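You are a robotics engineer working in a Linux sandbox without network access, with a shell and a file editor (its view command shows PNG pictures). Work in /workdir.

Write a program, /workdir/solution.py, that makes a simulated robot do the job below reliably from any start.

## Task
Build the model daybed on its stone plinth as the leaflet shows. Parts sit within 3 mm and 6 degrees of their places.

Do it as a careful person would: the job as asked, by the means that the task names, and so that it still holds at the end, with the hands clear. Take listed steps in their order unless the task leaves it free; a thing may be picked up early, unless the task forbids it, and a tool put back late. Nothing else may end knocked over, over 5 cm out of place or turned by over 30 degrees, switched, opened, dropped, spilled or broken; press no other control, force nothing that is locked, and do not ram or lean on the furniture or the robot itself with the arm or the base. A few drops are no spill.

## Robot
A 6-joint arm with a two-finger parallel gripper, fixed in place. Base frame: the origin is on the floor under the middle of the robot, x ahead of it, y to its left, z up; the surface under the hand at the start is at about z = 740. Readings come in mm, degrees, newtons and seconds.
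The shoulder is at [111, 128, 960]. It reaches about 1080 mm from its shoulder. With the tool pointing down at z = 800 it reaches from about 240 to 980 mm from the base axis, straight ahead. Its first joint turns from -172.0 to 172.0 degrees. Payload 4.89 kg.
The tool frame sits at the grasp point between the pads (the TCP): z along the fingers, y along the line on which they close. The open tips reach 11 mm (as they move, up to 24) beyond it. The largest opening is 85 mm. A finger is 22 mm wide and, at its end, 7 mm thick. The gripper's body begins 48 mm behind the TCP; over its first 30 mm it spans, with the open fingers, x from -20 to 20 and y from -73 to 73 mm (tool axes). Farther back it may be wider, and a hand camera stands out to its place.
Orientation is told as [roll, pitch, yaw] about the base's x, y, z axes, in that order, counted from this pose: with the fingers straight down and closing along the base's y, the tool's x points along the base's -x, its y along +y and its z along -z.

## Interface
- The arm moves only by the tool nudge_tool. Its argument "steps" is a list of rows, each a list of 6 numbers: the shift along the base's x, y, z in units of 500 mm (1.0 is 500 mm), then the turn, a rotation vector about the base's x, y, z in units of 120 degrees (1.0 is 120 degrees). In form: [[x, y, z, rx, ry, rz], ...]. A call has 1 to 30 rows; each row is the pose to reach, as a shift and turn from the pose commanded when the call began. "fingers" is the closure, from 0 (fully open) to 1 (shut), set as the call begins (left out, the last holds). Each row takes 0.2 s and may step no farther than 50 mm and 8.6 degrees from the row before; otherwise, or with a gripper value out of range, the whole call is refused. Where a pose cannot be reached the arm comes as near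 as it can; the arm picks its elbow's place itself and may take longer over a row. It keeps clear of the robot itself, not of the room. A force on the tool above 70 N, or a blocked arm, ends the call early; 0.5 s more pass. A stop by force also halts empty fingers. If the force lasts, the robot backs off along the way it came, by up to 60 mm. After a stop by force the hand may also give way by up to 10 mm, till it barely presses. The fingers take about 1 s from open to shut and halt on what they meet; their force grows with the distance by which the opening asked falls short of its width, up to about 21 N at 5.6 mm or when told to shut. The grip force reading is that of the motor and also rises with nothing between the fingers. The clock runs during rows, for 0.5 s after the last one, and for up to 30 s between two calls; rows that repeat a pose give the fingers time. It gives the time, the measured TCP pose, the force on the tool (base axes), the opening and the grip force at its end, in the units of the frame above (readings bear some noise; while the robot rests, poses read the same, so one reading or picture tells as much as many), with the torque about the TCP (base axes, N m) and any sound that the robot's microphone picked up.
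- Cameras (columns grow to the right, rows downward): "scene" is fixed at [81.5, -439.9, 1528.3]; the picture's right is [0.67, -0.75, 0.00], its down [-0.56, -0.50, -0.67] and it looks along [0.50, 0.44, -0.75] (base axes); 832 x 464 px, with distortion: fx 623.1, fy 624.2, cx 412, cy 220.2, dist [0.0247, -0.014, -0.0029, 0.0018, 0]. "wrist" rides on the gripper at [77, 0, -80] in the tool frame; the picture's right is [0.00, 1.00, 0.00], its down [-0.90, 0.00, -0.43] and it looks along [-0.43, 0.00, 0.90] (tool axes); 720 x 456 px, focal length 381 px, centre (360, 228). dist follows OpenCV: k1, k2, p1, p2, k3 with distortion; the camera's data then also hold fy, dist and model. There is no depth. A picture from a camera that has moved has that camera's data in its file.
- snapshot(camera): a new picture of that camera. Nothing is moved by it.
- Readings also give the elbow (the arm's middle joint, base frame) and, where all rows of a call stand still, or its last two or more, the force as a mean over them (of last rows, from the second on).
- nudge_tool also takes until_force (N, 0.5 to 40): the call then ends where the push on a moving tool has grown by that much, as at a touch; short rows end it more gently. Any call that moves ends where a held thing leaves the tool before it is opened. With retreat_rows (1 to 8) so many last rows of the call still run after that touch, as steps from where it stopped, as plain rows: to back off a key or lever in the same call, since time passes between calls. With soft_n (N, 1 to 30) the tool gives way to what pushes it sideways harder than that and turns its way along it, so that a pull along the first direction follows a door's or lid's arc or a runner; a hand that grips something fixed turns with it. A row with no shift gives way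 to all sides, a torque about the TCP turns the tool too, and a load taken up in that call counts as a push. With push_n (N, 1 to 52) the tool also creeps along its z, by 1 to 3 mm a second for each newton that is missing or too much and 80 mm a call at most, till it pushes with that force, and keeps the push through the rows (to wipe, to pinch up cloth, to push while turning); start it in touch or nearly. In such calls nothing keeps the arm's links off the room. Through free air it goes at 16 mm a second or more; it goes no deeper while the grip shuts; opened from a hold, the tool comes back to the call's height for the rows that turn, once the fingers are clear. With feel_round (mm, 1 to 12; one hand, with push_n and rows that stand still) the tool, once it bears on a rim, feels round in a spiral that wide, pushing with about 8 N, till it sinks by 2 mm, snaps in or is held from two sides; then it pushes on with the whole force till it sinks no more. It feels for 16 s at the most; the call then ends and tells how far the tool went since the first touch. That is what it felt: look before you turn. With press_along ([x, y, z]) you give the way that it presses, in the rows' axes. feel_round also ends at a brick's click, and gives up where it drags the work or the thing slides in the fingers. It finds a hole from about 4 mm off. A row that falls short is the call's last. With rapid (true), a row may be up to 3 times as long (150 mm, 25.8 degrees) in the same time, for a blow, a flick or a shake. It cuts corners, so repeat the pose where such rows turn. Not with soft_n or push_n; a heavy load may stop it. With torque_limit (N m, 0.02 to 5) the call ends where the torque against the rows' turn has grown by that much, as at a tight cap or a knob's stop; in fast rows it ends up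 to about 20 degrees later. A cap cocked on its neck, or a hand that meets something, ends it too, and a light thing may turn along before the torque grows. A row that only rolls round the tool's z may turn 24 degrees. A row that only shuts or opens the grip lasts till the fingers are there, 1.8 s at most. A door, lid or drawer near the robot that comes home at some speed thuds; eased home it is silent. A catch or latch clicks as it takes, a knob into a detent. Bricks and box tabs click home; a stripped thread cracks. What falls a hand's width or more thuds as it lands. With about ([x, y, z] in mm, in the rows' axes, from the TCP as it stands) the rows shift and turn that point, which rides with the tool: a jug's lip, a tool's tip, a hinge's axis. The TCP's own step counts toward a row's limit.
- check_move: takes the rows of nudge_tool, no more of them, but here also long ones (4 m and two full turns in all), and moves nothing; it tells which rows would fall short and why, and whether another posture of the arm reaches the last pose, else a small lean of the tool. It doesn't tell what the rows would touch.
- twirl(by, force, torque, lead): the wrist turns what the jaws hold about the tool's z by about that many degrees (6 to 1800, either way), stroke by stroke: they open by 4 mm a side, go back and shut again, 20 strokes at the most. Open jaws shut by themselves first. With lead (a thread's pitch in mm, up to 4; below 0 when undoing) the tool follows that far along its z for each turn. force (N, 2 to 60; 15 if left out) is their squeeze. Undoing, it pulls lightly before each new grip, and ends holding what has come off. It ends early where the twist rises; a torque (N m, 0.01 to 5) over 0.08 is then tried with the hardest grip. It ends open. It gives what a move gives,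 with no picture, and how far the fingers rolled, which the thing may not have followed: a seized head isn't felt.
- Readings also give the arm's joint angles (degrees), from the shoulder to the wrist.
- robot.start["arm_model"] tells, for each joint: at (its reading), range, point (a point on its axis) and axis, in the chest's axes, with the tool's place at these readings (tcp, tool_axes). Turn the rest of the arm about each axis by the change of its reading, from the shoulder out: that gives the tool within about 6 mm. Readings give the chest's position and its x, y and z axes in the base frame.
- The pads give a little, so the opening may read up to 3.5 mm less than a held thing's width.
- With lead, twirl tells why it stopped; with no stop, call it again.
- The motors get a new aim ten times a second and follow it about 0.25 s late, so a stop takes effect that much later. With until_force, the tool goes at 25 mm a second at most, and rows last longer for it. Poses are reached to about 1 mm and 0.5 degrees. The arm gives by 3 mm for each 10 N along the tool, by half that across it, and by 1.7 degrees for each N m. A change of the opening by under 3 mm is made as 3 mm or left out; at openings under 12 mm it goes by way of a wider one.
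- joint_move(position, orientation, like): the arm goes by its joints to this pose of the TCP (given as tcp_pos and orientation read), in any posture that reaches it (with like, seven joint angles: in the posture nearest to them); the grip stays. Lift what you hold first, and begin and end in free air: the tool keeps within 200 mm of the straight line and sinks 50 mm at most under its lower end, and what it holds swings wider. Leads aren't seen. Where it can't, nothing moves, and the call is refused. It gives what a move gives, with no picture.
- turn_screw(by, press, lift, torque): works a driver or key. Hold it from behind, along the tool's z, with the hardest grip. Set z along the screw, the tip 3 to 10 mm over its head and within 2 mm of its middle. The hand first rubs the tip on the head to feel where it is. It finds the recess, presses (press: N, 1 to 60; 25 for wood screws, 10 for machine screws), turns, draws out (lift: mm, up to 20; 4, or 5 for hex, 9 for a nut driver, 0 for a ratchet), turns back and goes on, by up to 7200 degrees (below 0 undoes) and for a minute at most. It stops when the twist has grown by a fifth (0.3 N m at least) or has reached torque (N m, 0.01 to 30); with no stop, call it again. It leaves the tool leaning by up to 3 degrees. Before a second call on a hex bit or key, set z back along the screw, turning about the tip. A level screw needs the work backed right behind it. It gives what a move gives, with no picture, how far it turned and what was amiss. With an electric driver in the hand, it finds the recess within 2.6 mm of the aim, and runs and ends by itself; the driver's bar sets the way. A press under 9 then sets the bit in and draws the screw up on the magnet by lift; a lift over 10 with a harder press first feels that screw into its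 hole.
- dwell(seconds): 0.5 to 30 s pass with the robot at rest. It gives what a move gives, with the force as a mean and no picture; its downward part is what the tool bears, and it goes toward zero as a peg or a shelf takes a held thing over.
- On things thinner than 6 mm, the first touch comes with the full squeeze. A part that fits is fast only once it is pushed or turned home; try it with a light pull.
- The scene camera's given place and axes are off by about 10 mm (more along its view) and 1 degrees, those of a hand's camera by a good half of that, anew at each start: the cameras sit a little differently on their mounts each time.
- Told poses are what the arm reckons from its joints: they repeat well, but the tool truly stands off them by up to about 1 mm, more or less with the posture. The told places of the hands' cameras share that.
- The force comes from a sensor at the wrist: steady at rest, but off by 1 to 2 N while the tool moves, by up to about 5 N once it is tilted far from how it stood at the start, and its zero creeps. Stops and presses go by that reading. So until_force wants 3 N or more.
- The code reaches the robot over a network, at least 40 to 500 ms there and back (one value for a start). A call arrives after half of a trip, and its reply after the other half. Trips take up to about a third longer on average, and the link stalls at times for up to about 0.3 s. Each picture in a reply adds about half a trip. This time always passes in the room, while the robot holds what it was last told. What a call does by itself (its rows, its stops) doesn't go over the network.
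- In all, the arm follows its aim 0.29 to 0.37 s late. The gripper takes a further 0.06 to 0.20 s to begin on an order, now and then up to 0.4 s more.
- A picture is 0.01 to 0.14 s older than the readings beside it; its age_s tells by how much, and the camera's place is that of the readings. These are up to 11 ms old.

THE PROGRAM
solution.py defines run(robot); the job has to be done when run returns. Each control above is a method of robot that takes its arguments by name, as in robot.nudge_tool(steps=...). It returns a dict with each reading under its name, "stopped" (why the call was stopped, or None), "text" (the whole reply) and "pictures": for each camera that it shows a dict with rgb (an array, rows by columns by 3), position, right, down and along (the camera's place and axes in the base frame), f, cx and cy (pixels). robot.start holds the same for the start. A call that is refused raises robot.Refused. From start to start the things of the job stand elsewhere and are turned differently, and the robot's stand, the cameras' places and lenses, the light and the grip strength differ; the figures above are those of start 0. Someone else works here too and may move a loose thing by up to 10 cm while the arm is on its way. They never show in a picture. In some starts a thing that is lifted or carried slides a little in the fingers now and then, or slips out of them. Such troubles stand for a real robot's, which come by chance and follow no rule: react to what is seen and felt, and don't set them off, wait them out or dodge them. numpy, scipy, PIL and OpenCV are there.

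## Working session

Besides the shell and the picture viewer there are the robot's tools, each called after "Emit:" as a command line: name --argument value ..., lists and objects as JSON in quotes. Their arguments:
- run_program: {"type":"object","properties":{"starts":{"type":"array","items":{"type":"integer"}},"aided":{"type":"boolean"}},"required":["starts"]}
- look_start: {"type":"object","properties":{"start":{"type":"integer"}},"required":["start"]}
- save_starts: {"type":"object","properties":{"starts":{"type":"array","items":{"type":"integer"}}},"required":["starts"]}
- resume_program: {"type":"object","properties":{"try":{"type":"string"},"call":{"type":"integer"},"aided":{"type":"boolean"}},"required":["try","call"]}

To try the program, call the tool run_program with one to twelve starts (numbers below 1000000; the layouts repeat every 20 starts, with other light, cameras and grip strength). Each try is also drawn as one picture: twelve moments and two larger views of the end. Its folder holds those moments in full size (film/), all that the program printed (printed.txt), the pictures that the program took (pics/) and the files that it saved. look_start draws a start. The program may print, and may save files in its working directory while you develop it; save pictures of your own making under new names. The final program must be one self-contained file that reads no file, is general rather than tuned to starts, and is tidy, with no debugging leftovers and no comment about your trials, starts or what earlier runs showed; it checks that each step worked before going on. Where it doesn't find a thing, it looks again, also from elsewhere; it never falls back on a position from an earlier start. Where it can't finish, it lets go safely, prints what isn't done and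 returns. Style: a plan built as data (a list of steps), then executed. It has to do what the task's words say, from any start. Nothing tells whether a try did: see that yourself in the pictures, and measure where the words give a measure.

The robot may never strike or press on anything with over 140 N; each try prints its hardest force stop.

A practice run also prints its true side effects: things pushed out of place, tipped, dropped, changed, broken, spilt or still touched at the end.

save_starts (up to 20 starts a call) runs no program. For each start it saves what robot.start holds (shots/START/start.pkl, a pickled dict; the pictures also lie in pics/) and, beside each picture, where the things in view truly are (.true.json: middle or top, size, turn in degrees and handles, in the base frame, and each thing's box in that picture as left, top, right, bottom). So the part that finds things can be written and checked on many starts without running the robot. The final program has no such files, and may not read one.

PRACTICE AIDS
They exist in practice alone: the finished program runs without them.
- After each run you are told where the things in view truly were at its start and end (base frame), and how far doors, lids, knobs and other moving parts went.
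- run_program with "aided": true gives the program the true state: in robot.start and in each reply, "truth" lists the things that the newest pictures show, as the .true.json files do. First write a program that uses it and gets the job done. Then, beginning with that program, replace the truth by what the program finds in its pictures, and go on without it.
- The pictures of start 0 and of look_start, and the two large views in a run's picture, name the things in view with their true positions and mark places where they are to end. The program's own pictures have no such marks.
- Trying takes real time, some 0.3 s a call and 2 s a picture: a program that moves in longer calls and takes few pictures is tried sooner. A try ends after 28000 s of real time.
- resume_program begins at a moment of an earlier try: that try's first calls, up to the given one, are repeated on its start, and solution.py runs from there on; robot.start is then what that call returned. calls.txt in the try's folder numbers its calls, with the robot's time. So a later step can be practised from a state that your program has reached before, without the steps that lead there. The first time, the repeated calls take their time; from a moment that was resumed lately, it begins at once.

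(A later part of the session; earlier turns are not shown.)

```bash
cd /workdir && cat src/e_arm.py src/f_find.py
```

```text
# ---------------------------------------------------------------- the arm

class Trouble(Exception):
    """Something did not go as planned; the step may be tried again."""


class Kinematics:
    """Joint angles of the arm, elbow up, for stacks of tool poses."""

    def __init__(self, start):
        model = start['arm_model']
        points = np.array(model['point']) + start['chest position']
        self.base = points[0]
        side = np.array(model['axis'][1])

        def in_plane(v):
            return np.linalg.norm(v - side * (v @ side))

        self.upper, self.fore = in_plane(points[3] - points[1]), in_plane(points[4] - points[3])
        self.offset = (points[5] - points[0]) @ side
        to_tcp = np.array(model['tcp']) + start['chest position'] - points[5]
        self.wrist, self.hand = abs(to_tcp @ model['axis'][5]), abs(to_tcp @ model['axis'][6])

    def solve(self, poses):
        """Angles (swing, shoulder, elbow, pitch, bend, roll) and the middles of the wrist's links."""
        x, z = poses[:, :3, 0], poses[:, :3, 2]
        centre = poses[:, :3, 3] - self.hand * z
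        c = centre - self.base
        flat = np.maximum(np.hypot(c[:, 0], c[:, 1]), self.offset + 1)
        swing = np.arctan2(c[:, 1], c[:, 0]) - np.arcsin(self.offset / flat)
        out = np.c_[np.cos(swing), np.sin(swing), 0 * swing]
        side = np.cross(Z, out)
        u = unit(np.cross(z, side))
        w = c - self.wrist * u
        r, h = (w * out).sum(1), w[:, 2]
        cosine = (r ** 2 + h ** 2 - self.upper ** 2 - self.fore ** 2) / (2 * self.upper * self.fore)
        elbow = np.arccos(np.clip(cosine, -1, 1))
        shoulder = np.arctan2(r, h) - np.arctan2(self.fore * np.sin(elbow),
                                                 self.upper + self.fore * np.cos(elbow))
        pitch = shoulder + elbow + np.pi / 2 - np.arctan2((u * out).sum(1), u[:, 2])
        bend = np.arccos(np.clip((z * side).sum(1), -1, 1))
        roll = np.arctan2(-(x * np.cross(z, u)).sum(1), -(x * u).sum(1))
        second = centre - self.wrist * u
        links = np.stack([centre, second, second - (self.offset - 7) * side], axis=1)
        return np.degrees(np.c_[swing, shoulder, elbow, pitch, bend, roll]), links, r

    def reaches(self, poses):
        q, _, out = self.solve(poses)
        return ((q[:, 2] > 12) & (q[:, 2] < 150) & (q[:, 3] > -50) & (q[:, 3] < 225) & (out > 110)
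                & (np.abs(q[:, 4] - 90) < 68) & (np.abs(q[:, 5]) < 169) & (np.abs(q[:, 0]) < 150))


def leaning(axis):
    """The shortest turn from straight down to this tool axis."""
    normal = np.cross(-Z, axis)
    return rotation(unit(normal) * np.arctan2(np.linalg.norm(normal), -axis[2]))


def yaw_of(T):
    return bearing((leaning(T[:3, 2]).T @ T[:3, :3] @ DOWN)[:, 0])


def upright(p, yaw, tilt=0.0):
    """A tool pose whose camera looks toward the yaw; a tilt leans the fingers that way too."""
    return pose(p, turn(Z, yaw) @ turn(Y, -tilt) @ DOWN)


def straight(A, B, pace=46.0, swing=7.8):
    step = step_between(A, B)
    n = int(np.ceil(max(np.linalg.norm(step[:3]) / pace, np.degrees(np.linalg.norm(step[3:])) / swing, 1)))
    return [stepped(A, step * (i + 1) / n) for i in range(n)]


class Arm:
    """Sends poses to the robot and keeps its last readings."""

    def __init__(self, robot):
        self.robot, self.kin = robot, Kinematics(robot.start)
        self.read(robot.start)
        self.aim, self.opening = self.pose, self.gap
        self.camera = Camera(table_chroma(robot.start['pictures']['wrist']['rgb']))
        self.biases = []

    def read(self, reply):
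        self.reply, self.gap = reply, reply['finger_gap']
        self.force = np.array(reply.get('mean force', reply['force']), float)
        R = Rotation.from_euler('xyz', reply['orientation'], degrees=True).as_matrix() @ DOWN
        self.pose = pose(reply['tcp_pos'], R)

    def follow(self, poses, opening=None, **options):
        """Goes through the poses. False if a call was stopped or fell short."""
        if opening is not None:
            self.opening = float(np.clip(opening, 0, 85.3))
            options['fingers'] = 1 - self.opening / 85.3
        for first in range(0, len(poses), 30):
            batch = poses[first:first + 30]
            steps = [step_between(self.aim, T) for T in batch]
            rows = [[*map(float, s[:3] / 500), *map(float, np.degrees(s[3:]) / 120)] for s in steps]
            self.read(self.robot.nudge_tool(steps=rows, **options))
            self.aim = batch[-1]
            distance, angle = apart(self.pose, self.aim)
            if self.reply['stopped'] or distance > 4 or angle > 2:
                self.aim = self.pose
                return False
        return True

    def line(self, T, pace=46.0, rest=0, **options):
        return self.follow(straight(self.aim, T, pace) + [T] * rest, **options)

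    def swing(self, A, B):
        """Poses from A to B that roll the wrist the way round that its joint allows."""
        rolls = self.kin.solve(np.array([A, B]))[0]
        first, last = yaw_of(A), yaw_of(B)
        last += 360 * np.round((first + np.diff(rolls[:, 0] - rolls[:, 5])[0] - last) / 360)
        lean = np.degrees(np.arccos(np.clip(A[:3, 2] @ B[:3, 2], -1, 1)))
        n = int(np.ceil(max(apart(A, B)[0] / 44, np.hypot(last - first, 1.2 * lean) / 7.0, 1)))
        poses = []
        for t in np.arange(1, n + 1) / n:
            axis = unit(A[:3, 2] * (1 - t) + B[:3, 2] * t)
            poses.append(pose(A[:3, 3] * (1 - t) + B[:3, 3] * t,
                              leaning(axis) @ turn(Z, first + t * (last - first)) @ DOWN))
        return [T for a, b in zip([A] + poses, poses) for T in straight(a, b, 48, 8.3)]

    def look(self):
        """A picture from the hand. Its told place is brought into the frame of the tool's readings."""
        view = View(self.robot.snapshot(camera='wrist')['pictures']['wrist'], self.camera, self.gap)
        bias = view.tool[:3, 3] - self.pose[:3, 3]
        self.biases.append(bias)
        view.told = shifted(view.told, -(bias + np.mean(self.biases[-25:], axis=0)) / 2)
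        view.mask_hand()
        return view


def aimed(point, distance, azimuth, elevation, seat=np.eye(4)):
    """The tool pose at which the camera looks at a point."""
    T = upright((0, 0, 0), azimuth, 90 - elevation - 25.46)
    camera = T @ MOUNT @ seat
    return shifted(T, point - distance * camera[:3, 2] - camera[:3, 3])


# ---------------------------------------------------------------- finding things

SURE, LIKELY = 0.7, 0.45


class Grid:
    """Square cells over a patch of the table."""

    def __init__(self, low, high, cell):
        self.low, self.cell = np.array(low[:2], float), cell
        self.shape = tuple(np.ceil((np.array(high[:2]) - self.low) / cell).astype(int)[::-1] + 1)

    def cells(self, points):
        """Rows and columns of points; those outside go to the border."""
        return tuple(np.clip((points[..., i] - self.low[i]) / self.cell + 0.5, 0, self.shape[1 - i] - 1)
                     .astype(np.intp) for i in (1, 0))

    def points(self, rows, columns, z=TABLE):
        return np.stack(np.broadcast_arrays(self.low[0] + columns * self.cell,
                                            self.low[1] + rows * self.cell, z), axis=-1)

    def warp(self, view, image, z):
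        """What a view shows at each cell, were it at this height."""
        T = inverse(view.place)
        K = np.array([[view.f, 0, view.centre[0]], [0, view.f, view.centre[1]], [0, 0, 1]])
        H = K @ np.c_[T[:3, :2] * self.cell, carry(T, np.r_[self.low, z])]
        return cv2.warpPerspective(image, H, self.shape[::-1], flags=cv2.INTER_LINEAR | cv2.WARP_INVERSE_MAP)

    def relief(self, solids):
        """The height of the solids' tops in each cell."""
        heights = np.full(self.shape, TABLE, np.float32)
        for solid, T in solids:
            for piece in solid.pieces:
                corners = carry(T, piece.corners)
                (r0, r1), (c0, c1) = self.cells(np.array([corners.min(0), corners.max(0)]))
                normals = piece.normals @ T[:3, :3].T
                offsets = piece.offsets + normals @ T[:3, 3] + 0.4 * self.cell * np.hypot(*normals[:, :2].T)
                up = np.where(np.abs(normals[:, 2]) < 1e-4, 1e-4, normals[:, 2])
                z = (offsets - self.points(*np.mgrid[r0:r1 + 1, c0:c1 + 1], 0) @ normals.T) / up
                top = np.minimum(z[..., up > 0].min(-1), corners[:, 2].max())
                patch = heights[r0:r1 + 1, c0:c1 + 1]
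                np.maximum(patch, np.where(top >= z[..., up < 0].max(-1), top, TABLE), out=patch)
        return heights


def around(centre, radius, cell):
    return Grid(centre[:2] - radius, centre[:2] + radius, cell)


def disc(radius):
    """A round kernel; the radius is in cells."""
    n = int(radius)
    return (np.hypot(*np.mgrid[-n:n + 1, -n:n + 1]) <= radius + 0.3).astype(np.uint8)


def spot_plinth(view):
    """The pose of the largest patch of stone in a view, and whether it has the plinth's size."""
    grid = Grid((-200, -900), (1000, 700), 2.5)
    stone = grid.warp(view, view.colours[..., 2] * view.free, TABLE + 14) > 0.5
    stone = cv2.morphologyEx(stone.astype(np.uint8), cv2.MORPH_OPEN, np.ones((5, 5), np.uint8))
    count, labels, stats, _ = cv2.connectedComponentsWithStats(stone)
    found = []
    for label in range(1, count):
        points = grid.points(*np.nonzero(labels == label))[:, :2].astype(np.float32)
        (x, y), size, angle = cv2.minAreaRect(points)
        share = stats[label, cv2.CC_STAT_AREA] * grid.cell ** 2 / (260 * 140)
        if share > 0.15 and max(size) < 310 and min(size) < 190 and 250 < np.hypot(x, y) < 950:
            whole = abs(max(size) - 262) < 22 and abs(min(size) - 142) < 18
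            found.append((share, pose((x, y, TABLE), turn(Z, angle + 90 * (size[1] > size[0]))), whole))
    return max(found, key=lambda f: f[0])[1:] if found else (None, False)


class Hull:
    """Where a set of views shows red or yellow that no known thing accounts for."""

    def __init__(self, views, known):
        self.views = views
        self.images = [np.dstack([v.colours[..., :2], v.free]) * v.free[..., None] for v in views]
        for solid, T in known:
            self.explain(solid, T)

    def explain(self, solid, T):
        for view, image in zip(self.views, self.images):
            view.blot(image, solid.pieces, T, 2)

    def slice(self, grid, z, fewest=2):
        """Red and yellow at a height: near 1 where all views agree."""
        total = sum(grid.warp(view, image, z) for view, image in zip(self.views, self.images))
        return (total[..., :2] / np.maximum(total[..., 2:], fewest - 0.1)) ** 3


def resting(solid, R, place, z=TABLE):
    """The pose of a solid so turned, with its middle over a place and its lowest point at a height."""
    corners = solid.corners @ R.T
    middle = (corners.min(0) + corners.max(0)) / 2
    return pose((place[0] - middle[0], place[1] - middle[1], z - corners[:, 2].min()), R)


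def outline_kernels(solid, R, cell):
    """For each colour, a kernel that answers to the solid's outline as seen from above."""
    grid = around(np.zeros(2), cell * np.ceil((solid.radius + 10) / cell), cell / 2)
    T = resting(solid, R, (0, 0))
    channels = CHANNEL[solid.colours]
    masks = {c: grid.relief([(Solid([p for p, k in zip(solid.pieces, channels) if k == c]), T)]) > TABLE + 1
             for c in set(channels)}
    whole = np.any(list(masks.values()), axis=0).astype(np.uint8)
    ring = cv2.dilate(whole, disc(7 / grid.cell)) - cv2.dilate(whole, disc(1.5 / grid.cell))
    return {c: np.float32(mask / whole.sum() - 0.7 * ring / ring.sum()) for c, mask in masks.items()}


def guesses(kind, hull, grid, allowed, lift):
    """Rough poses of a kind's parts, the likeliest first, grouped by the place that they account for."""
    solid, peaks = kind.solid, []
    for R in kind.rests:
        z = TABLE + lift + min(0.7 * np.ptp(solid.corners @ R[2]), 30)
        colours = np.maximum(hull.slice(grid, z), hull.slice(grid, z + 9)) * allowed[..., None]
        kernels = outline_kernels(solid, R, grid.cell)
        size = len(next(iter(kernels.values())))
        reach = np.hypot(*np.ptp(solid.corners @ R[:2].T, axis=0)) / 2
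        yaws = np.linspace(0, 180, int(np.pi * reach / 5) + 1, endpoint=False)
        best, best_yaw = np.zeros(grid.shape, np.float32), np.zeros(grid.shape)
        for yaw in yaws:
            M = cv2.getRotationMatrix2D((size // 2,) * 2, -yaw, 1)
            score = 0
            for channel, kernel in kernels.items():
                kernel = cv2.blur(cv2.warpAffine(kernel, M, (size, size)), (2, 2))[::2, ::2] * 4
                score = score + cv2.filter2D(colours[..., channel], -1, kernel, borderType=cv2.BORDER_CONSTANT)
            best_yaw[score > best] = yaw
            best = np.maximum(best, score)
        for row, column in np.argwhere((best > 0.25) & (best >= cv2.dilate(best, disc(4)))):
            peaks.append((best[row, column], grid.points(row, column), best_yaw[row, column], R))
    groups = []
    for score, place, yaw, R in sorted(peaks, key=lambda peak: -peak[0]):
        group = next((g for g in groups if np.linalg.norm(g[1] - place) < 18), None)
        if group is None:
            groups.append(group := (score, place, []))
        for T in (resting(solid, turn(Z, yaw + flip) @ R, place, TABLE + lift) for flip in (0, 180)):
            if score > 0.6 * group[0] and not any(same_pose(kind, T, other, 14, 12) for other in group[2]):
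                group[2].append(T)
    return [poses for _, _, poses in groups]


def same_pose(kind, A, B, distance, angle):
    middle = pose(kind.solid.middle)
    return any(np.all(np.less(apart(A @ middle, twin @ middle), (distance, angle))) for twin in kind.twins(B))


def best_views(solid, T, views, count=5):
    """Views that show a solid well, from directions as different as may be."""
    points = carry(T, solid.corners)
    middle = carry(T, solid.middle)
    rated = []
    for view in views:
        sight = view.place[:3, 3] - middle
        shown = view.shows(view.project(points)[0]).mean()
        if shown > 0.3:
            rated.append((shown ** 2 / np.linalg.norm(sight), unit(sight), view))
    chosen = []
    while rated and len(chosen) < count:
        chosen.append(max(rated, key=lambda r: r[0] * min([0.6] + [np.linalg.norm(r[1] - c[1]) for c in chosen])))
        rated = [r for r in rated if r is not chosen[-1]]
    return [view for _, _, view in chosen]


def near_by(solid, T, solids, reach=50):
    """Those of the solids that come near one."""
    points = carry(T, solid.skin(10.0))
    return [(other, place) for other, place in solids
            if other.distance(carry(inverse(place), points)).min() < reach]


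def pin_down(kind, poses, views, solids):
    """The best of some rough poses after fitting, and its likeness. Its tilt is kept if that will do."""
    group = alone(kind.solid)
    views, others = best_views(kind.solid, poses[0], views), near_by(kind.solid, poses[0], solids)
    if len(views) < 2:
        return poses[0], 0.0

    def rated(T, prior, reaches, handicap=0.0):
        T = fit(group, T, views, prior, reaches, others)
        return T, likeness(group, T, views, others) - handicap

    kept = sorted((rated(T, UNTILTED, COARSE) for T in poses), key=lambda pair: -pair[1])
    tried = [rated(kept[0][0], UNTILTED, (2, 2))]
    if tried[0][1] > 0.12:
        tried += [rated(T, FREE, (8, 6) + FINE, 0.04) for T, _ in kept[:3]]
    return max(tried, key=lambda pair: pair[1])


def search(kind, count, hull, grid, allowed, solids, lift=0.0):
    """Up to so many parts of a kind, as poses with their likeness."""
    found = []
    for poses in guesses(kind, hull, grid, allowed, lift)[:count + 3]:
        found.append(pin_down(kind, poses, hull.views, solids))
        if DEBUG: print('   ', kind.name, len(poses), carry(found[-1][0], kind.solid.middle).round(), round(slope(found[-1][0][:3, 2])), round(found[-1][1], 2))  #DBG
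        if sum(score > SURE for _, score in found) >= count:
            break
    chosen = []
    for T, score in sorted(found, key=lambda pair: -pair[1]):
        taken = [(kind.solid, other) for other, _ in chosen] + [s for s in solids if s[0].colours[0] != PLAIN]
        if score > LIKELY and not near_by(kind.solid, T, taken, -3):
            chosen.append((T, score))
    return chosen[:count]


def find_leaflets(views, bench):
    """The leaflets at the back of the bench, by their pale lower edges."""
    corners = carry(bench, BENCH)
    grid = Grid(corners.min(0) - 200, corners.max(0) + 200, 3.0)
    seen = sum(grid.warp(v, np.dstack([v.colours[..., 3] * v.free, v.free]), TABLE + 2) for v in views)
    pale = (seen[..., 0] + 0.05) / (seen[..., 1] + 0.1)
    edge, side = np.linspace(-204, 204, 24), np.linspace(6, 60, 8)
    inner, outer = (np.array([(x, -5 * s, 0) for x in edge]
                             + [(k * (210 + 6 * s), y, 0) for k in (-1, 1) for y in side]) for s in (-1, 1))
    found = []
    for xs in (np.arange(-200, 200, 4), np.arange(600, 850, 4)):
        places = carry(bench, np.array([(x, y, 0) for x in xs for y in np.arange(-20, 120, 4)]))
        rated = []
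        for yaw in range(-20, 21, 2):
            R = bench[:3, :3] @ turn(Z, yaw)
            score = (pale[grid.cells(places[:, None] + inner @ R.T)]
                     - pale[grid.cells(places[:, None] + outer @ R.T)]).mean(1)
            rated.append((score.max(), pose(places[score.argmax()], R)))
        score, T = max(rated, key=lambda pair: pair[0])
        if DEBUG: print('leaflet', round(score, 2), carry(inverse(bench), T[:3, 3]).round(), round(bearing((inverse(bench) @ T)[:3, 0])))  #DBG
        if score > 0.12:
            found.append((LEAFLET, T))
    return found


DEBUG = False  #DBG
```

```bash
cd /workdir && cat w/dev.py w/exp_head.py w/e2.py w/det.py; cat build.sh w/sub.py
```

```text
import glob,os,pickle,sys,json,time
_here=os.path.dirname(os.path.abspath(__file__)) if '__file__' in globals() else '/workdir/w'
_src=''.join(open(f).read() for f in sorted(glob.glob('/workdir/src/*.py')))
open('/tmp/lib_all.py','w').write(_src)
exec(compile(_src,'/tmp/lib_all.py','exec'),globals())
np.set_printoptions(precision=2,suppress=True,linewidth=160)
def gam(im,g=0.7): return (255*(np.clip(im,0,255)/255.)**g).astype(np.uint8)
def montage(ims,cols,path='/workdir/w/a.png'):
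    h=max(i.shape[0] for i in ims); w=max(i.shape[1] for i in ims)
    ims=[cv2.copyMakeBorder(i,0,h-i.shape[0],0,w-i.shape[1],0) for i in ims]
    while len(ims)%cols: ims.append(ims[0]*0)
    cv2.imwrite(path,np.vstack([np.hstack(ims[i:i+cols]) for i in range(0,len(ims),cols)]))
def overlay(view,items,size=480,pad=12,draw=True):
    """items: list of (solid,T); crop round the first"""
    s,T=items[0]
    uv,_=view.project(carry(T,s.corners)); lo=uv.min(0)-pad; hi=uv.max(0)+pad
    lo=np.maximum(lo,0); hi=np.minimum(hi,view.size)
    if (hi<=lo+4).any(): return np.zeros((size,size,3),np.uint8)
    k=size/max(hi-lo)
    M=np.array([[k,0,-lo[0]*k],[0,k,-lo[1]*k]])
    im=cv2.warpAffine(gam(view.rgb[:,:,::-1]),M,tuple(int(v) for v in (hi-lo)*k),flags=cv2.INTER_CUBIC)
    for s,T in items if draw else []:
        e=seen_edges(s,T,view)
        if e is None: continue
        for p,o in zip(e.uv,e.outline):
            cv2.circle(im,tuple(int(round(v*16)) for v in (p-lo)*k),14,(0,255,0) if o else (255,200,0),-1,cv2.LINE_AA,4)
    return im
def ortho(view,T,x,y,k=10,grid=5):
    """the plane z=0 of T, k px per mm"""
    gx,gy=np.meshgrid(np.arange(x[0],x[1],1/k),np.arange(y[1],y[0],-1/k))
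    uv,_=view.project(carry(T,np.c_[gx.ravel(),gy.ravel(),0*gx.ravel()]))
    uv=uv.reshape(*gx.shape,2).astype(np.float32)
    im=gam(cv2.remap(np.ascontiguousarray(view.rgb[:,:,::-1]),uv[...,0],uv[...,1],cv2.INTER_CUBIC),0.55)
    for a in np.arange(np.ceil(x[0]/grid)*grid,x[1],grid):
        for b in np.arange(np.ceil(y[0]/grid)*grid,y[1],grid):
            cv2.circle(im,(int(round((a-x[0])*k)),int(round((y[1]-b)*k))),1,(0,255,0) if a and b else (255,0,0),-1)
        if a%(2*grid)==0: cv2.putText(im,'%d'%a,(int((a-x[0])*k)-8,im.shape[0]-3),0,.35,(255,255,255))
    for b in np.arange(np.ceil(y[0]/grid)*grid,y[1],grid):
        if b%(2*grid)==0: cv2.putText(im,'%d'%b,(0,int((y[1]-b)*k)+4),0,.35,(255,255,255))
    return im
def mkview(d,cam):
    T=d['told']; v=View(dict(rgb=d['rgb'],position=T[:3,3],right=T[:3,0],down=T[:3,1],along=T[:3,2],f=380.8,cx=360.,cy=228.),cam,d['gap']); return v
def loadrun(name,P):
    L=pickle.load(open(glob.glob(f'/workdir/runs/{name}*/log.pkl')[0],'rb'))
    cam=Camera(table_chroma(L[0][1]['rgb'])); D={}
    for t,d in L: D.setdefault(t,[]).append(mkview(d,cam) if 'told' in d else d)
    P,r=calibrate(cam,D['cal'],P,(14,10,8,4,3,2,2))
    print('cal',P[:3,3],cam.seat[:3,3],np.degrees(rotation_vector(cam.seat[:3,:3])),r)
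    for k in D:
        for v in D[k]:
            if isinstance(v,View): v.mask_hand()
    return D,cam,P
def loadlog(pat):
    L=pickle.load(open(sorted(glob.glob(f'/workdir/runs/{pat}/log.pkl'))[-1],'rb')); D={}; cam=None
    for t,d in L:
        if isinstance(d,dict) and 'png' in d:
            d['rgb']=cv2.imdecode(d['png'],1)
            cam=cam or Camera(table_chroma(d['rgb']))
            D.setdefault(t,[]).append(mkview(d,cam))
        else: D[t]=d
    return D,cam
def loadsurvey(st,run='0*'):
    D,cam=loadlog(f'{run}_start{st}')
    V=D['over'][1:]+D['cal']
    P=spot_plinth(V[0])[0]
    P,e=calibrate(cam,V,P,(20,14,10,8,4,3,2,2)); D['P']=P; D['err']=e
    for v in D['survey']+D['over']: v.mask_hand()
    return D,cam
def mosaic(views,S,xr,yr,z,k=2):
    gx,gy=np.meshgrid(np.arange(xr[0],xr[1],1/k),np.arange(yr[1],yr[0],-1/k))
    pts=carry(S,np.c_[gx.ravel(),gy.ravel(),0*gx.ravel()+z]); best=np.full(len(pts),1e9); out=np.zeros((len(pts),3),np.uint8)
    for v in views:
        uv,d=v.project(pts); ok=v.shows(uv)&(d>20); c=np.linalg.norm(pts[:,:2]-v.place[:2,3],axis=1); m=ok&(c<best); best[m]=c[m]
        u=uv.reshape(*gx.shape,2).astype(np.float32)
        out[m]=cv2.remap(np.ascontiguousarray(v.rgb[:,:,::-1]),u[...,0],u[...,1],cv2.INTER_CUBIC).reshape(-1,3)[m]
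    im=gam(out.reshape(*gx.shape,3),.8).copy()
    for a in np.arange(np.ceil(xr[0]/50)*50,xr[1],50):
        cv2.putText(im,'%d'%a,(int((a-xr[0])*k)-12,im.shape[0]-3),0,.4,(255,255,255))
        for b in np.arange(np.ceil(yr[0]/50)*50,yr[1],50):
            cv2.circle(im,(int(round((a-xr[0])*k)),int(round((yr[1]-b)*k))),2,(255,0,0),-1); cv2.putText(im,'%d'%b,(0,int((yr[1]-b)*k)+4),0,.4,(255,255,255))
    return im
def truth_of(st):
    return json.load(open(f'/workdir/shots/{st%20}/pics/000_scene.true.json'))['things']
def report(kind,T,score,tr):
    m=carry(T,kind.solid.middle); c=[t for t in tr if kind.name.split()[-1] in t['name'] and kind.name.split()[0] in t['name']]
    t=min(c,key=lambda t:np.linalg.norm(m-t['centre'])) if c else None
    s=f"{kind.name:12s} {m.round(1)} yaw {bearing(T[:3,0]):7.1f} tilt {slope(T[:3,2]):5.1f} score {score:.2f}"
    if t and np.linalg.norm(m-t['centre'])<30: s+=f"  err {(m-t['centre']).round(1)} yaw {t['yaw']} tilt {t['tilt']}"
    return s
import pickle
class Rec:
    def __init__(s,A): s.A=A; s.L=[]
    def snap(s,tag):
        v=s.A.look(); s.L.append((tag,dict(png=cv2.imencode('.png',v.rgb)[1],told=v.told,gap=v.gap))); return v
    def go(s,T,h=930,**kw):
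        A=s.A; a=A.aim
        a2=shifted(a,Z*max(0,h-a[2,3])); b=shifted(T,Z*max(0,h-T[2,3]))
        path=(straight(a,a2) if a2[2,3]>a[2,3] else [])+A.swing(a2,b)+(straight(b,T) if b[2,3]>T[2,3] else [])+[T]
        ok=A.follow(path,**kw)
        if not ok: print('short',T[:3,3].round(),A.pose[:3,3],A.reply['joint angles'],A.reply['text'][-200:])
        return ok
    def view(s,c,d,az,el,tag,**kw):
        for e in range(el,30,-5):
            T=aimed(np.array(c,float),d,az,e)
            if s.A.kin.reaches(T[None])[0]:
                s.go(T,**kw); return s.snap(tag)
        print('unreach',c,d,az,el)
    def save(s): pickle.dump(s.L,open('log.pkl','wb'))
def run(robot):
    A=Arm(robot); R=Rec(A)
    truth={}
    p=robot.start['pictures']['scene']; c=p['position']+p['along']*(TABLE-p['position'][2])/p['along'][2]
    c=c-80*heading(bearing(c))
    v=R.view(c,450,bearing(c),85,'over',opening=0)
    P,whole=spot_plinth(v); print('first',P[:3,3],bearing(P[:3,0]),whole)
    v=R.view(P[:3,3],380,bearing(P[:3,3]),80,'over')
    P,whole=spot_plinth(v); print('second',P[:3,3],bearing(P[:3,0]),whole)
    b=bearing(P[:3,3]); views=[v]
    for az,el,d in ((-100,65,270),(-60,85,250),(0,50,290),(20,88,240),(90,60,270),(120,85,250)):
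        v=R.view(P[:3,3]+16*Z,d,b+az,el,'cal',h=860)
        if v: views.append(v)
    P,r=calibrate(A.camera,views,P,(20,14,10,8,4,3,2,2))
    print('cal',P[:3,3],bearing(P[:3,0]),A.camera.seat[:3,3],r,'t',A.reply['t'])
    tr=robot.start['truth']
    if isinstance(tr,dict): tr=tr['things']
    print(tr[0])
    b=[t for t in tr if 'backrest' in t['name']][0]; S=pose((*b['centre'][:2],TABLE),turn(Z,b['yaw']))
    rows=[[(x,-370) for x in (-330,-165,0,165,330)],[(x,-220) for x in (330,165,0,-165,-330)],[(-330,60)]+[(x,-70) for x in (-330,-165,0,165,330)]+[(330,60)]]
    for x,y in sum(rows,[]):
        R.view(carry(S,np.array([x,y,0.])),380,b['yaw']+90,85 if y<0 else 75,'survey',h=980)
    print('t',A.reply['t'])
    R.L.append(('S',S)); R.L.append(('P',P)); R.L.append(('truth',tr))
    R.save()
exec(open('/workdir/w/dev.py').read())
DEBUG=len(sys.argv)>2
st=int(sys.argv[1])
D,cam=loadsurvey(st); S=D['S']; tr=truth_of(st)
V=D['survey']+D['over']
cs=carry(S,np.array([(x,y,0) for x in (BENCH_LOW[0],BENCH_HIGH[0]) for y in (BENCH_LOW[1],BENCH_HIGH[1])]))
grid=Grid(cs.min(0),cs.max(0),3.0)
allowed=grid.relief([(LEAFLETS,S),(WALLS,S)])<TABLE+5
solids=[(h,S) for h in HOLDERS]+[(PLINTH,D['P'])]
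hull=Hull(V,[])
print('== start',st)
for k in KINDS.values():
    t=time.time(); f=search(k,k.count,hull,grid,allowed,solids)
    if len(f)<k.count: print('MISSING',k.name)
    for T,s in f:
        print(report(k,T,s,tr),round(time.time()-t,1)); hull.explain(k.solid,T); solids.append((k.solid,T))
#!/bin/sh
# build.sh [extra files appended]
cd /workdir; cat src/*.py "$@" > solution.py; python3 -c "import ast;ast.parse(open('solution.py').read())"
def sub(f,a,b):
    f='/workdir/src/'+f if not f.startswith('/') else f
    s=open(f).read(); assert s.count(a)==1,(f,a,s.count(a)); open(f,'w').write(s.replace(a,b))
```

```bash
cd /workdir; cat w/all.txt | head -150; ls runs; ls start0/pics
```

```text
== 0 [639.4, -84.4, 1081.0] [0.0, 0.0, 0.1] [  81.5 -439.9 1528.3] 380.8 None [-0.1, 0.1, 960.0] [60.0, 0.0, 0.0]
   stone plinth [574.0, 81.0, 748.0] [260.0, 140.0, 16.0] -91.0 0 [740.0, 756.0] 
   model leg [697.0, -79.0, 770.0] [18.0, 18.0, 61.0] 59.0 0 [740.0, 801.0] 
   model leg [596.0, -344.0, 770.0] [18.0, 18.0, 61.0] -73.0 0 [740.0, 801.0] 
   model leg [818.0, -234.0, 770.0] [18.0, 18.0, 61.0] -10.0 0 [740.0, 801.0] 
   model leg [423.0, 185.0, 770.0] [18.0, 18.0, 61.0] -143.0 0 [740.0, 801.0] 
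   short apron [561.0, -242.0, 751.0] [108.0, 18.0, 22.0] -1.0 0 [740.0, 762.0] 
   long apron [700.0, 83.0, 756.0] [226.0, 18.0, 22.0] -90.0 0 [745.0, 767.0] 
   short apron [815.0, -142.0, 761.0] [108.0, 18.0, 22.0] -90.0 0 [750.0, 772.0] 
   long apron [750.0, 83.0, 756.0] [226.0, 18.0, 22.0] -90.0 0 [745.0, 767.0] 
   seat frame [604.0, 307.0, 746.0] [230.0, 112.0, 12.0] -5.0 0 [740.0, 752.0] 
   yellow model pad [653.0, 415.0, 746.0] [193.0, 37.0, 12.0] 3.0 0 [740.0, 752.0] 
   red model pad [608.0, 500.0, 746.0] [193.0, 37.0, 12.0] 1.0 0 [740.0, 752.0] 
   model backrest [805.0, 83.0, 764.0] [220.0, 8.0, 45.0] -90.0 0 [742.0, 787.0] 
   model armrest [555.0, -166.0, 760.0] [94.0, 8.0, 36.0] 0.0 0 [742.0, 778.0] 
   model armrest [555.0, -212.0, 760.0] [94.0, 8.0, 36.0] 0.0 0 [742.0, 778.0] 
   model bolster [676.0, -182.0, 747.0] [16.0, 70.0, 15.0] -48.0 0 [740.0, 755.0] 
== 1 [579.8, 140.3, 1024.8] [0.0, 0.0, 0.0] [ 230.  -525.3 1410.5] 380.8 None [-0.0, -0.0, 959.9] [60.0, 0.0, 0.0]
   stone plinth [596.0, 139.0, 748.0] [260.0, 140.0, 16.0] 26.0 0 [740.0, 756.0] 
   model leg [559.0, 306.0, 770.0] [18.0, 18.0, 61.0] -171.0 0 [740.0, 801.0] 
   model leg [860.0, -20.0, 770.0] [18.0, 18.0, 61.0] 58.0 0 [740.0, 801.0] 
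   model leg [696.0, -210.0, 770.0] [18.0, 18.0, 61.0] -64.0 0 [740.0, 801.0] 
   model leg [678.0, -153.0, 770.0] [18.0, 18.0, 61.0] -178.0 0 [740.0, 801.0] 
   short apron [916.0, -129.0, 756.0] [108.0, 18.0, 22.0] -125.0 9 [737.0, 775.0] 
   long apron [850.0, 183.0, 756.0] [226.0, 18.0, 22.0] -90.0 0 [745.0, 767.0] 
   short apron [1035.0, -145.0, 751.0] [108.0, 18.0, 22.0] -68.0 0 [740.0, 762.0] 
   long apron [900.0, 183.0, 756.0] [226.0, 18.0, 22.0] -90.0 0 [745.0, 767.0] 
   seat frame [805.0, 405.0, 746.0] [230.0, 112.0, 12.0] 6.0 0 [740.0, 752.0] 
   yellow model pad [847.0, 529.0, 746.0] [193.0, 37.0, 12.0] 0.0 0 [740.0, 752.0] 
   red model pad [745.0, 594.0, 746.0] [193.0, 37.0, 12.0] 6.0 0 [740.0, 752.0] 
   model backrest [955.0, 183.0, 764.0] [220.0, 8.0, 45.0] -90.0 0 [742.0, 787.0] 
   model armrest [705.0, -66.0, 760.0] [94.0, 8.0, 36.0] 0.0 0 [742.0, 778.0] 
   model armrest [705.0, -112.0, 760.0] [94.0, 8.0, 36.0] 0.0 0 [742.0, 778.0] 
   model bolster [934.0, -210.0, 747.0] [16.0, 70.0, 15.0] -88.0 0 [740.0, 755.0] 
== 2 [374.4, 406.4, 1051.8] [0.0, 0.0, 0.0] [ 264.2 -615.6 1534.5] 380.8 None [0.1, -0.0, 959.8] [60.0, 0.0, 0.0]
   stone plinth [578.0, 191.0, 748.0] [260.0, 140.0, 16.0] -89.0 0 [740.0, 756.0] 
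   model leg [402.0, 143.0, 770.0] [18.0, 18.0, 61.0] -11.0 0 [740.0, 801.0] 
   model leg [447.0, 77.0, 770.0] [18.0, 18.0, 61.0] -30.0 0 [740.0, 801.0] 
   model leg [726.0, -188.0, 770.0] [18.0, 18.0, 61.0] 161.0 0 [740.0, 801.0] 
   model leg [323.0, 113.0, 770.0] [18.0, 18.0, 61.0] -164.0 0 [740.0, 801.0] 
   short apron [765.0, -42.0, 761.0] [108.0, 18.0, 22.0] -90.0 0 [750.0, 772.0] 
   long apron [700.0, 183.0, 756.0] [226.0, 18.0, 22.0] -90.0 0 [745.0, 767.0] 
   short apron [855.0, -92.0, 751.0] [108.0, 18.0, 22.0] -88.0 0 [740.0, 762.0] 
   long apron [771.0, 182.0, 753.0] [226.0, 18.0, 22.0] -94.0 1 [739.0, 767.0] 
   seat frame [527.0, 408.0, 746.0] [230.0, 112.0, 12.0] 3.0 0 [740.0, 752.0] 
   yellow model pad [643.0, 517.0, 746.0] [193.0, 37.0, 12.0] -7.0 0 [740.0, 752.0] 
   red model pad [567.0, 585.0, 746.0] [193.0, 37.0, 12.0] 2.0 0 [740.0, 752.0] 
   model backrest [805.0, 183.0, 764.0] [220.0, 8.0, 45.0] -90.0 0 [742.0, 787.0] 
   model armrest [555.0, -66.0, 760.0] [94.0, 8.0, 36.0] 0.0 0 [742.0, 778.0] 
   model armrest [555.0, -112.0, 760.0] [94.0, 8.0, 36.0] 0.0 0 [742.0, 778.0] 
   model bolster [666.0, -97.0, 747.0] [16.0, 70.0, 15.0] -82.0 0 [740.0, 755.0] 
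== 3 [302.1, 308.5, 991.3] [0.0, 0.0, 0.0] [ 405.2 -471.  1665.7] 380.8 None [0.1, -0.1, 960.0] [60.0, 0.0, 0.0]
   stone plinth [626.0, 185.0, 748.0] [260.0, 140.0, 16.0] -92.0 0 [740.0, 756.0] 
   model leg [769.0, 17.0, 770.0] [18.0, 18.0, 61.0] -104.0 0 [740.0, 801.0] 
   model leg [526.0, -137.0, 770.0] [18.0, 18.0, 61.0] 76.0 0 [740.0, 801.0] 
   model leg [724.0, -127.0, 770.0] [18.0, 18.0, 61.0] 95.0 0 [740.0, 801.0] 
   model leg [470.0, 140.0, 770.0] [18.0, 18.0, 61.0] -146.0 0 [740.0, 801.0] 
   short apron [925.0, -171.0, 751.0] [108.0, 18.0, 22.0] -70.0 0 [740.0, 762.0] 
   long apron [750.0, 183.0, 756.0] [226.0, 18.0, 22.0] -90.0 0 [745.0, 767.0] 
   short apron [838.0, -49.0, 754.0] [108.0, 18.0, 22.0] -149.0 0 [743.0, 765.0] 
   long apron [800.0, 183.0, 756.0] [226.0, 18.0, 22.0] -90.0 0 [745.0, 767.0] 
   seat frame [633.0, 412.0, 746.0] [230.0, 112.0, 12.0] 3.0 0 [740.0, 752.0] 
   yellow model pad [671.0, 517.0, 746.0] [193.0, 37.0, 12.0] 3.0 0 [740.0, 752.0] 
   red model pad [709.0, 586.0, 746.0] [193.0, 37.0, 12.0] 176.0 0 [740.0, 752.0] 
   model backrest [855.0, 183.0, 764.0] [220.0, 8.0, 45.0] -90.0 0 [742.0, 787.0] 
   model armrest [605.0, -66.0, 760.0] [94.0, 8.0, 36.0] 0.0 0 [742.0, 778.0] 
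   model armrest [605.0, -112.0, 760.0] [94.0, 8.0, 36.0] 0.0 0 [742.0, 778.0] 
   model bolster [729.0, -67.0, 747.0] [16.0, 70.0, 15.0] -94.0 0 [740.0, 755.0] 
== 4 [545.9, 126.3, 1039.9] [0.0, 0.0, 0.0] [ 136.8 -594.1 1403.5] 380.8 None [-0.0, 0.0, 960.0] [60.0, 0.0, 0.0]
   stone plinth [576.0, 97.0, 748.0] [260.0, 140.0, 16.0] -91.0 0 [740.0, 756.0] 
   model leg [475.0, -84.0, 770.0] [18.0, 18.0, 61.0] -109.0 0 [740.0, 801.0] 
   model leg [452.0, 41.0, 770.0] [18.0, 18.0, 61.0] -37.0 0 [740.0, 801.0] 
   model leg [781.0, -151.0, 773.0] [18.0, 18.0, 61.0] -158.0 0 [743.0, 804.0] 
   model leg [732.0, -94.0, 757.0] [18.0, 18.0, 61.0] 2.0 65 [736.0, 778.0] 
   short apron [778.0, -248.0, 749.0] [108.0, 18.0, 22.0] 129.0 90 [740.0, 758.0] 
   long apron [700.0, 83.0, 756.0] [226.0, 18.0, 22.0] -90.0 0 [745.0, 767.0] 
   short apron [876.0, -246.0, 751.0] [108.0, 18.0, 22.0] -81.0 0 [740.0, 762.0] 
   long apron [750.0, 83.0, 756.0] [226.0, 18.0, 22.0] -90.0 0 [745.0, 767.0] 
   seat frame [609.0, 314.0, 746.0] [230.0, 112.0, 12.0] -1.0 0 [740.0, 752.0] 
   yellow model pad [550.0, 416.0, 746.0] [193.0, 37.0, 12.0] 3.0 0 [740.0, 752.0] 
   red model pad [558.0, 485.0, 746.0] [193.0, 37.0, 12.0] -1.0 0 [740.0, 752.0] 
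   model backrest [805.0, 83.0, 764.0] [220.0, 8.0, 45.0] -90.0 0 [742.0, 787.0] 
   model armrest [555.0, -166.0, 760.0] [94.0, 8.0, 36.0] 0.0 0 [742.0, 778.0] 
   model armrest [555.0, -212.0, 760.0] [94.0, 8.0, 36.0] 0.0 0 [742.0, 778.0] 
   model bolster [742.0, -58.0, 747.0] [16.0, 70.0, 15.0] -89.0 0 [740.0, 755.0] 
== 5 [562.7, -280.8, 1024.4] [0.0, 0.0, 0.0] [  333.7 -1000.9  1766.4] 380.8 None [-0.0, 0.1, 959.7] [60.0, 0.0, 0.0]
   stone plinth [681.0, -12.0, 748.0] [260.0, 140.0, 16.0] -90.0 0 [740.0, 756.0] 
   model leg [580.0, -94.0, 770.0] [18.0, 18.0, 61.0] 111.0 0 [740.0, 801.0] 
   model leg [740.0, -400.0, 770.0] [18.0, 18.0, 61.0] 18.0 0 [740.0, 801.0] 
   model leg [426.0, -62.0, 770.0] [18.0, 18.0, 61.0] 172.0 0 [740.0, 801.0] 
   model leg [547.0, -46.0, 770.0] [18.0, 18.0, 61.0] 126.0 0 [740.0, 801.0] 
   short apron [647.0, -201.0, 763.0] [108.0, 18.0, 22.0] -35.0 0 [752.0, 774.0] 
   long apron [800.0, -17.0, 756.0] [226.0, 18.0, 22.0] -90.0 0 [745.0, 767.0] 
   short apron [931.0, -387.0, 751.0] [108.0, 18.0, 22.0] -98.0 0 [740.0, 762.0] 
   long apron [850.0, -17.0, 756.0] [226.0, 18.0, 22.0] -90.0 0 [745.0, 767.0] 
   seat frame [655.0, 211.0, 746.0] [230.0, 112.0, 12.0] 2.0 0 [740.0, 752.0] 
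   yellow model pad [887.0, 263.0, 746.0] [193.0, 37.0, 12.0] 165.0 0 [740.0, 752.0] 
   red model pad [660.0, 355.0, 746.0] [193.0, 37.0, 12.0] 19.0 0 [740.0, 752.0] 
   model backrest [905.0, -17.0, 764.0] [220.0, 8.0, 45.0] -90.0 0 [742.0, 787.0] 
   model armrest [655.0, -266.0, 760.0] [94.0, 8.0, 36.0] 0.0 0 [742.0, 778.0] 
   model armrest [655.0, -312.0, 760.0] [94.0, 8.0, 36.0] 0.0 0 [742.0, 778.0] 
   model bolster [512.0, -136.0, 747.0] [16.0, 70.0, 15.0] -151.0 0 [740.0, 755.0] 
== 6 [457.3, -258.0, 996.4] [0.0, 0.0, 0.0] [ 155.  -700.6 1783.5] 380.8 None [0.3, -0.1, 960.0] [60.0, 0.0, 0.0]
   stone plinth [675.0, 146.0, 748.0] [260.0, 140.0, 16.0] -92.0 0 [740.0, 756.0] 
   model leg [757.0, -147.0, 770.0] [18.0, 18.0, 61.0] 30.0 0 [740.0, 801.0] 
   model leg [818.0, -177.0, 770.0] [18.0, 18.0, 61.0] 78.0 0 [740.0, 801.0] 
   model leg [572.0, -53.0, 770.0] [18.0, 18.0, 61.0] -87.0 0 [740.0, 801.0] 
   model leg [716.0, 2.0, 755.0] [18.0, 18.0, 61.0] 100.0 72 [737.0, 773.0] 
   short apron [865.0, -92.0, 761.0] [108.0, 18.0, 22.0] -90.0 0 [750.0, 772.0] 
   long apron [800.0, 133.0, 756.0] [226.0, 18.0, 22.0] -90.0 0 [745.0, 767.0] 
   short apron [952.0, -97.0, 753.0] [108.0, 18.0, 22.0] -9.0 177 [739.0, 767.0] 
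   long apron [523.0, 76.0, 751.0] [226.0, 18.0, 22.0] -61.0 0 [740.0, 762.0] 
   seat frame [724.0, 357.0, 746.0] [230.0, 112.0, 12.0] 0.0 0 [740.0, 752.0] 
   yellow model pad [819.0, 462.0, 746.0] [193.0, 37.0, 12.0] -3.0 0 [740.0, 752.0] 
   red model pad [645.0, 541.0, 746.0] [193.0, 37.0, 12.0] 0.0 0 [740.0, 752.0] 
   model backrest [905.0, 133.0, 764.0] [220.0, 8.0, 45.0] -90.0 0 [742.0, 787.0] 
   model armrest [655.0, -116.0, 760.0] [94.0, 8.0, 36.0] 0.0 0 [742.0, 778.0] 
   model armrest [655.0, -162.0, 760.0] [94.0, 8.0, 36.0] 0.0 0 [742.0, 778.0] 
   model bolster [508.0, -166.0, 747.0] [16.0, 70.0, 15.0] -149.0 0 [740.0, 755.0] 
== 7 [462.1, -292.3, 1086.1] [0.0, 0.0, 0.0] [-316.  -675.8 1428.1] 380.8 None [-0.1, -0.1, 960.1] [60.0, 0.0, 0.0]
   stone plinth [508.0, -461.0, 748.0] [260.0, 140.0, 16.0] -135.0 0 [740.0, 756.0] 
   model leg [270.0, -776.0, 770.0] [18.0, 18.0, 61.0] 33.0 0 [740.0, 801.0] 
   model leg [564.0, -832.0, 770.0] [18.0, 18.0, 61.0] 30.0 0 [740.0, 801.0] 
   model leg [304.0, -807.0, 770.0] [18.0, 18.0, 61.0] 115.0 0 [740.0, 801.0] 
   model leg [423.0, -399.0, 770.0] [18.0, 18.0, 61.0] -43.0 0 [740.0, 801.0] 
   short apron [468.0, -914.0, 751.0] [108.0, 18.0, 22.0] -158.0 0 [740.0, 762.0] 
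   long apron [369.0, -300.0, 751.0] [226.0, 18.0, 22.0] -173.0 0 [740.0, 762.0] 
   short apron [433.0, -749.0, 754.0] [108.0, 18.0, 22.0] 39.0 53 [733.0, 774.0] 
   long apron [624.0, -578.0, 756.0] [226.0, 18.0, 22.0] -135.0 0 [745.0, 767.0] 
   seat frame [698.0, -359.0, 746.0] [230.0, 112.0, 12.0] -45.0 0 [740.0, 752.0] 
   yellow model pad [722.0, -208.0, 746.0] [193.0, 37.0, 12.0] 128.0 0 [740.0, 752.0] 
   red model pad [833.0, -209.0, 746.0] [193.0, 37.0, 12.0] -39.0 0 [740.0, 752.0] 
   model backrest [663.0, -617.0, 764.0] [220.0, 8.0, 45.0] -135.0 0 [742.0, 787.0] 
   model armrest [310.0, -616.0, 760.0] [94.0, 8.0, 36.0] -45.0 0 [742.0, 778.0] 
   model armrest [278.0, -648.0, 760.0] [94.0, 8.0, 36.0] -45.0 0 [742.0, 778.0] 
   model bolster [205.0, -490.0, 747.0] [16.0, 70.0, 15.0] -74.0 0 [740.0, 755.0] 
== 8 [534.2, -312.1, 1064.3] [0.0, 0.0, 0.0] [  79.  -855.7 2243.1] 380.8 None [-0.1, 0.0, 959.9] [60.0, 0.0, 0.0]
   stone plinth [525.0, 137.0, 748.0] [260.0, 140.0, 16.0] 130.0 0 [740.0, 756.0] 
   model leg [543.0, -120.0, 770.0] [18.0, 18.0, 61.0] 119.0 0 [740.0, 801.0] 
   model leg [583.0, -208.0, 770.0] [18.0, 18.0, 61.0] 55.0 0 [740.0, 801.0] 
   model leg [703.0, -90.0, 770.0] [18.0, 18.0, 61.0] -96.0 0 [740.0, 801.0] 
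   short apron [758.0, 10.0, 751.0] [108.0, 18.0, 22.0] -7.0 180 [740.0, 762.0] 
   long apron [800.0, 133.0, 756.0] [226.0, 18.0, 22.0] -90.0 0 [745.0, 767.0] 
   short apron [878.0, -81.0, 757.0] [108.0, 18.0, 22.0] 129.0 7 [741.0, 774.0] 
   long apron [850.0, 133.0, 756.0] [226.0, 18.0, 22.0] -90.0 0 [745.0, 767.0] 
   seat frame [767.0, 368.0, 746.0] [230.0, 112.0, 12.0] 1.0 0 [740.0, 752.0] 
   yellow model pad [697.0, 475.0, 746.0] [193.0, 37.0, 12.0] -2.0 0 [740.0, 752.0] 
   red model pad [697.0, 538.0, 746.0] [193.0, 37.0, 12.0] -4.0 0 [740.0, 752.0] 
   model backrest [905.0, 133.0, 764.0] [220.0, 8.0, 45.0] -90.0 0 [742.0, 787.0] 
   model armrest [655.0, -116.0, 760.0] [94.0, 8.0, 36.0] 0.0 0 [742.0, 778.0] 
002_start1
003_start0
004_start0
005_start0
006_start0
007_start0
008_start0
009_start0
009_start1
009_start4
009_start7
010_start0
010_start15
000_scene.json
000_scene.png
000_wrist.json
000_wrist.png
```

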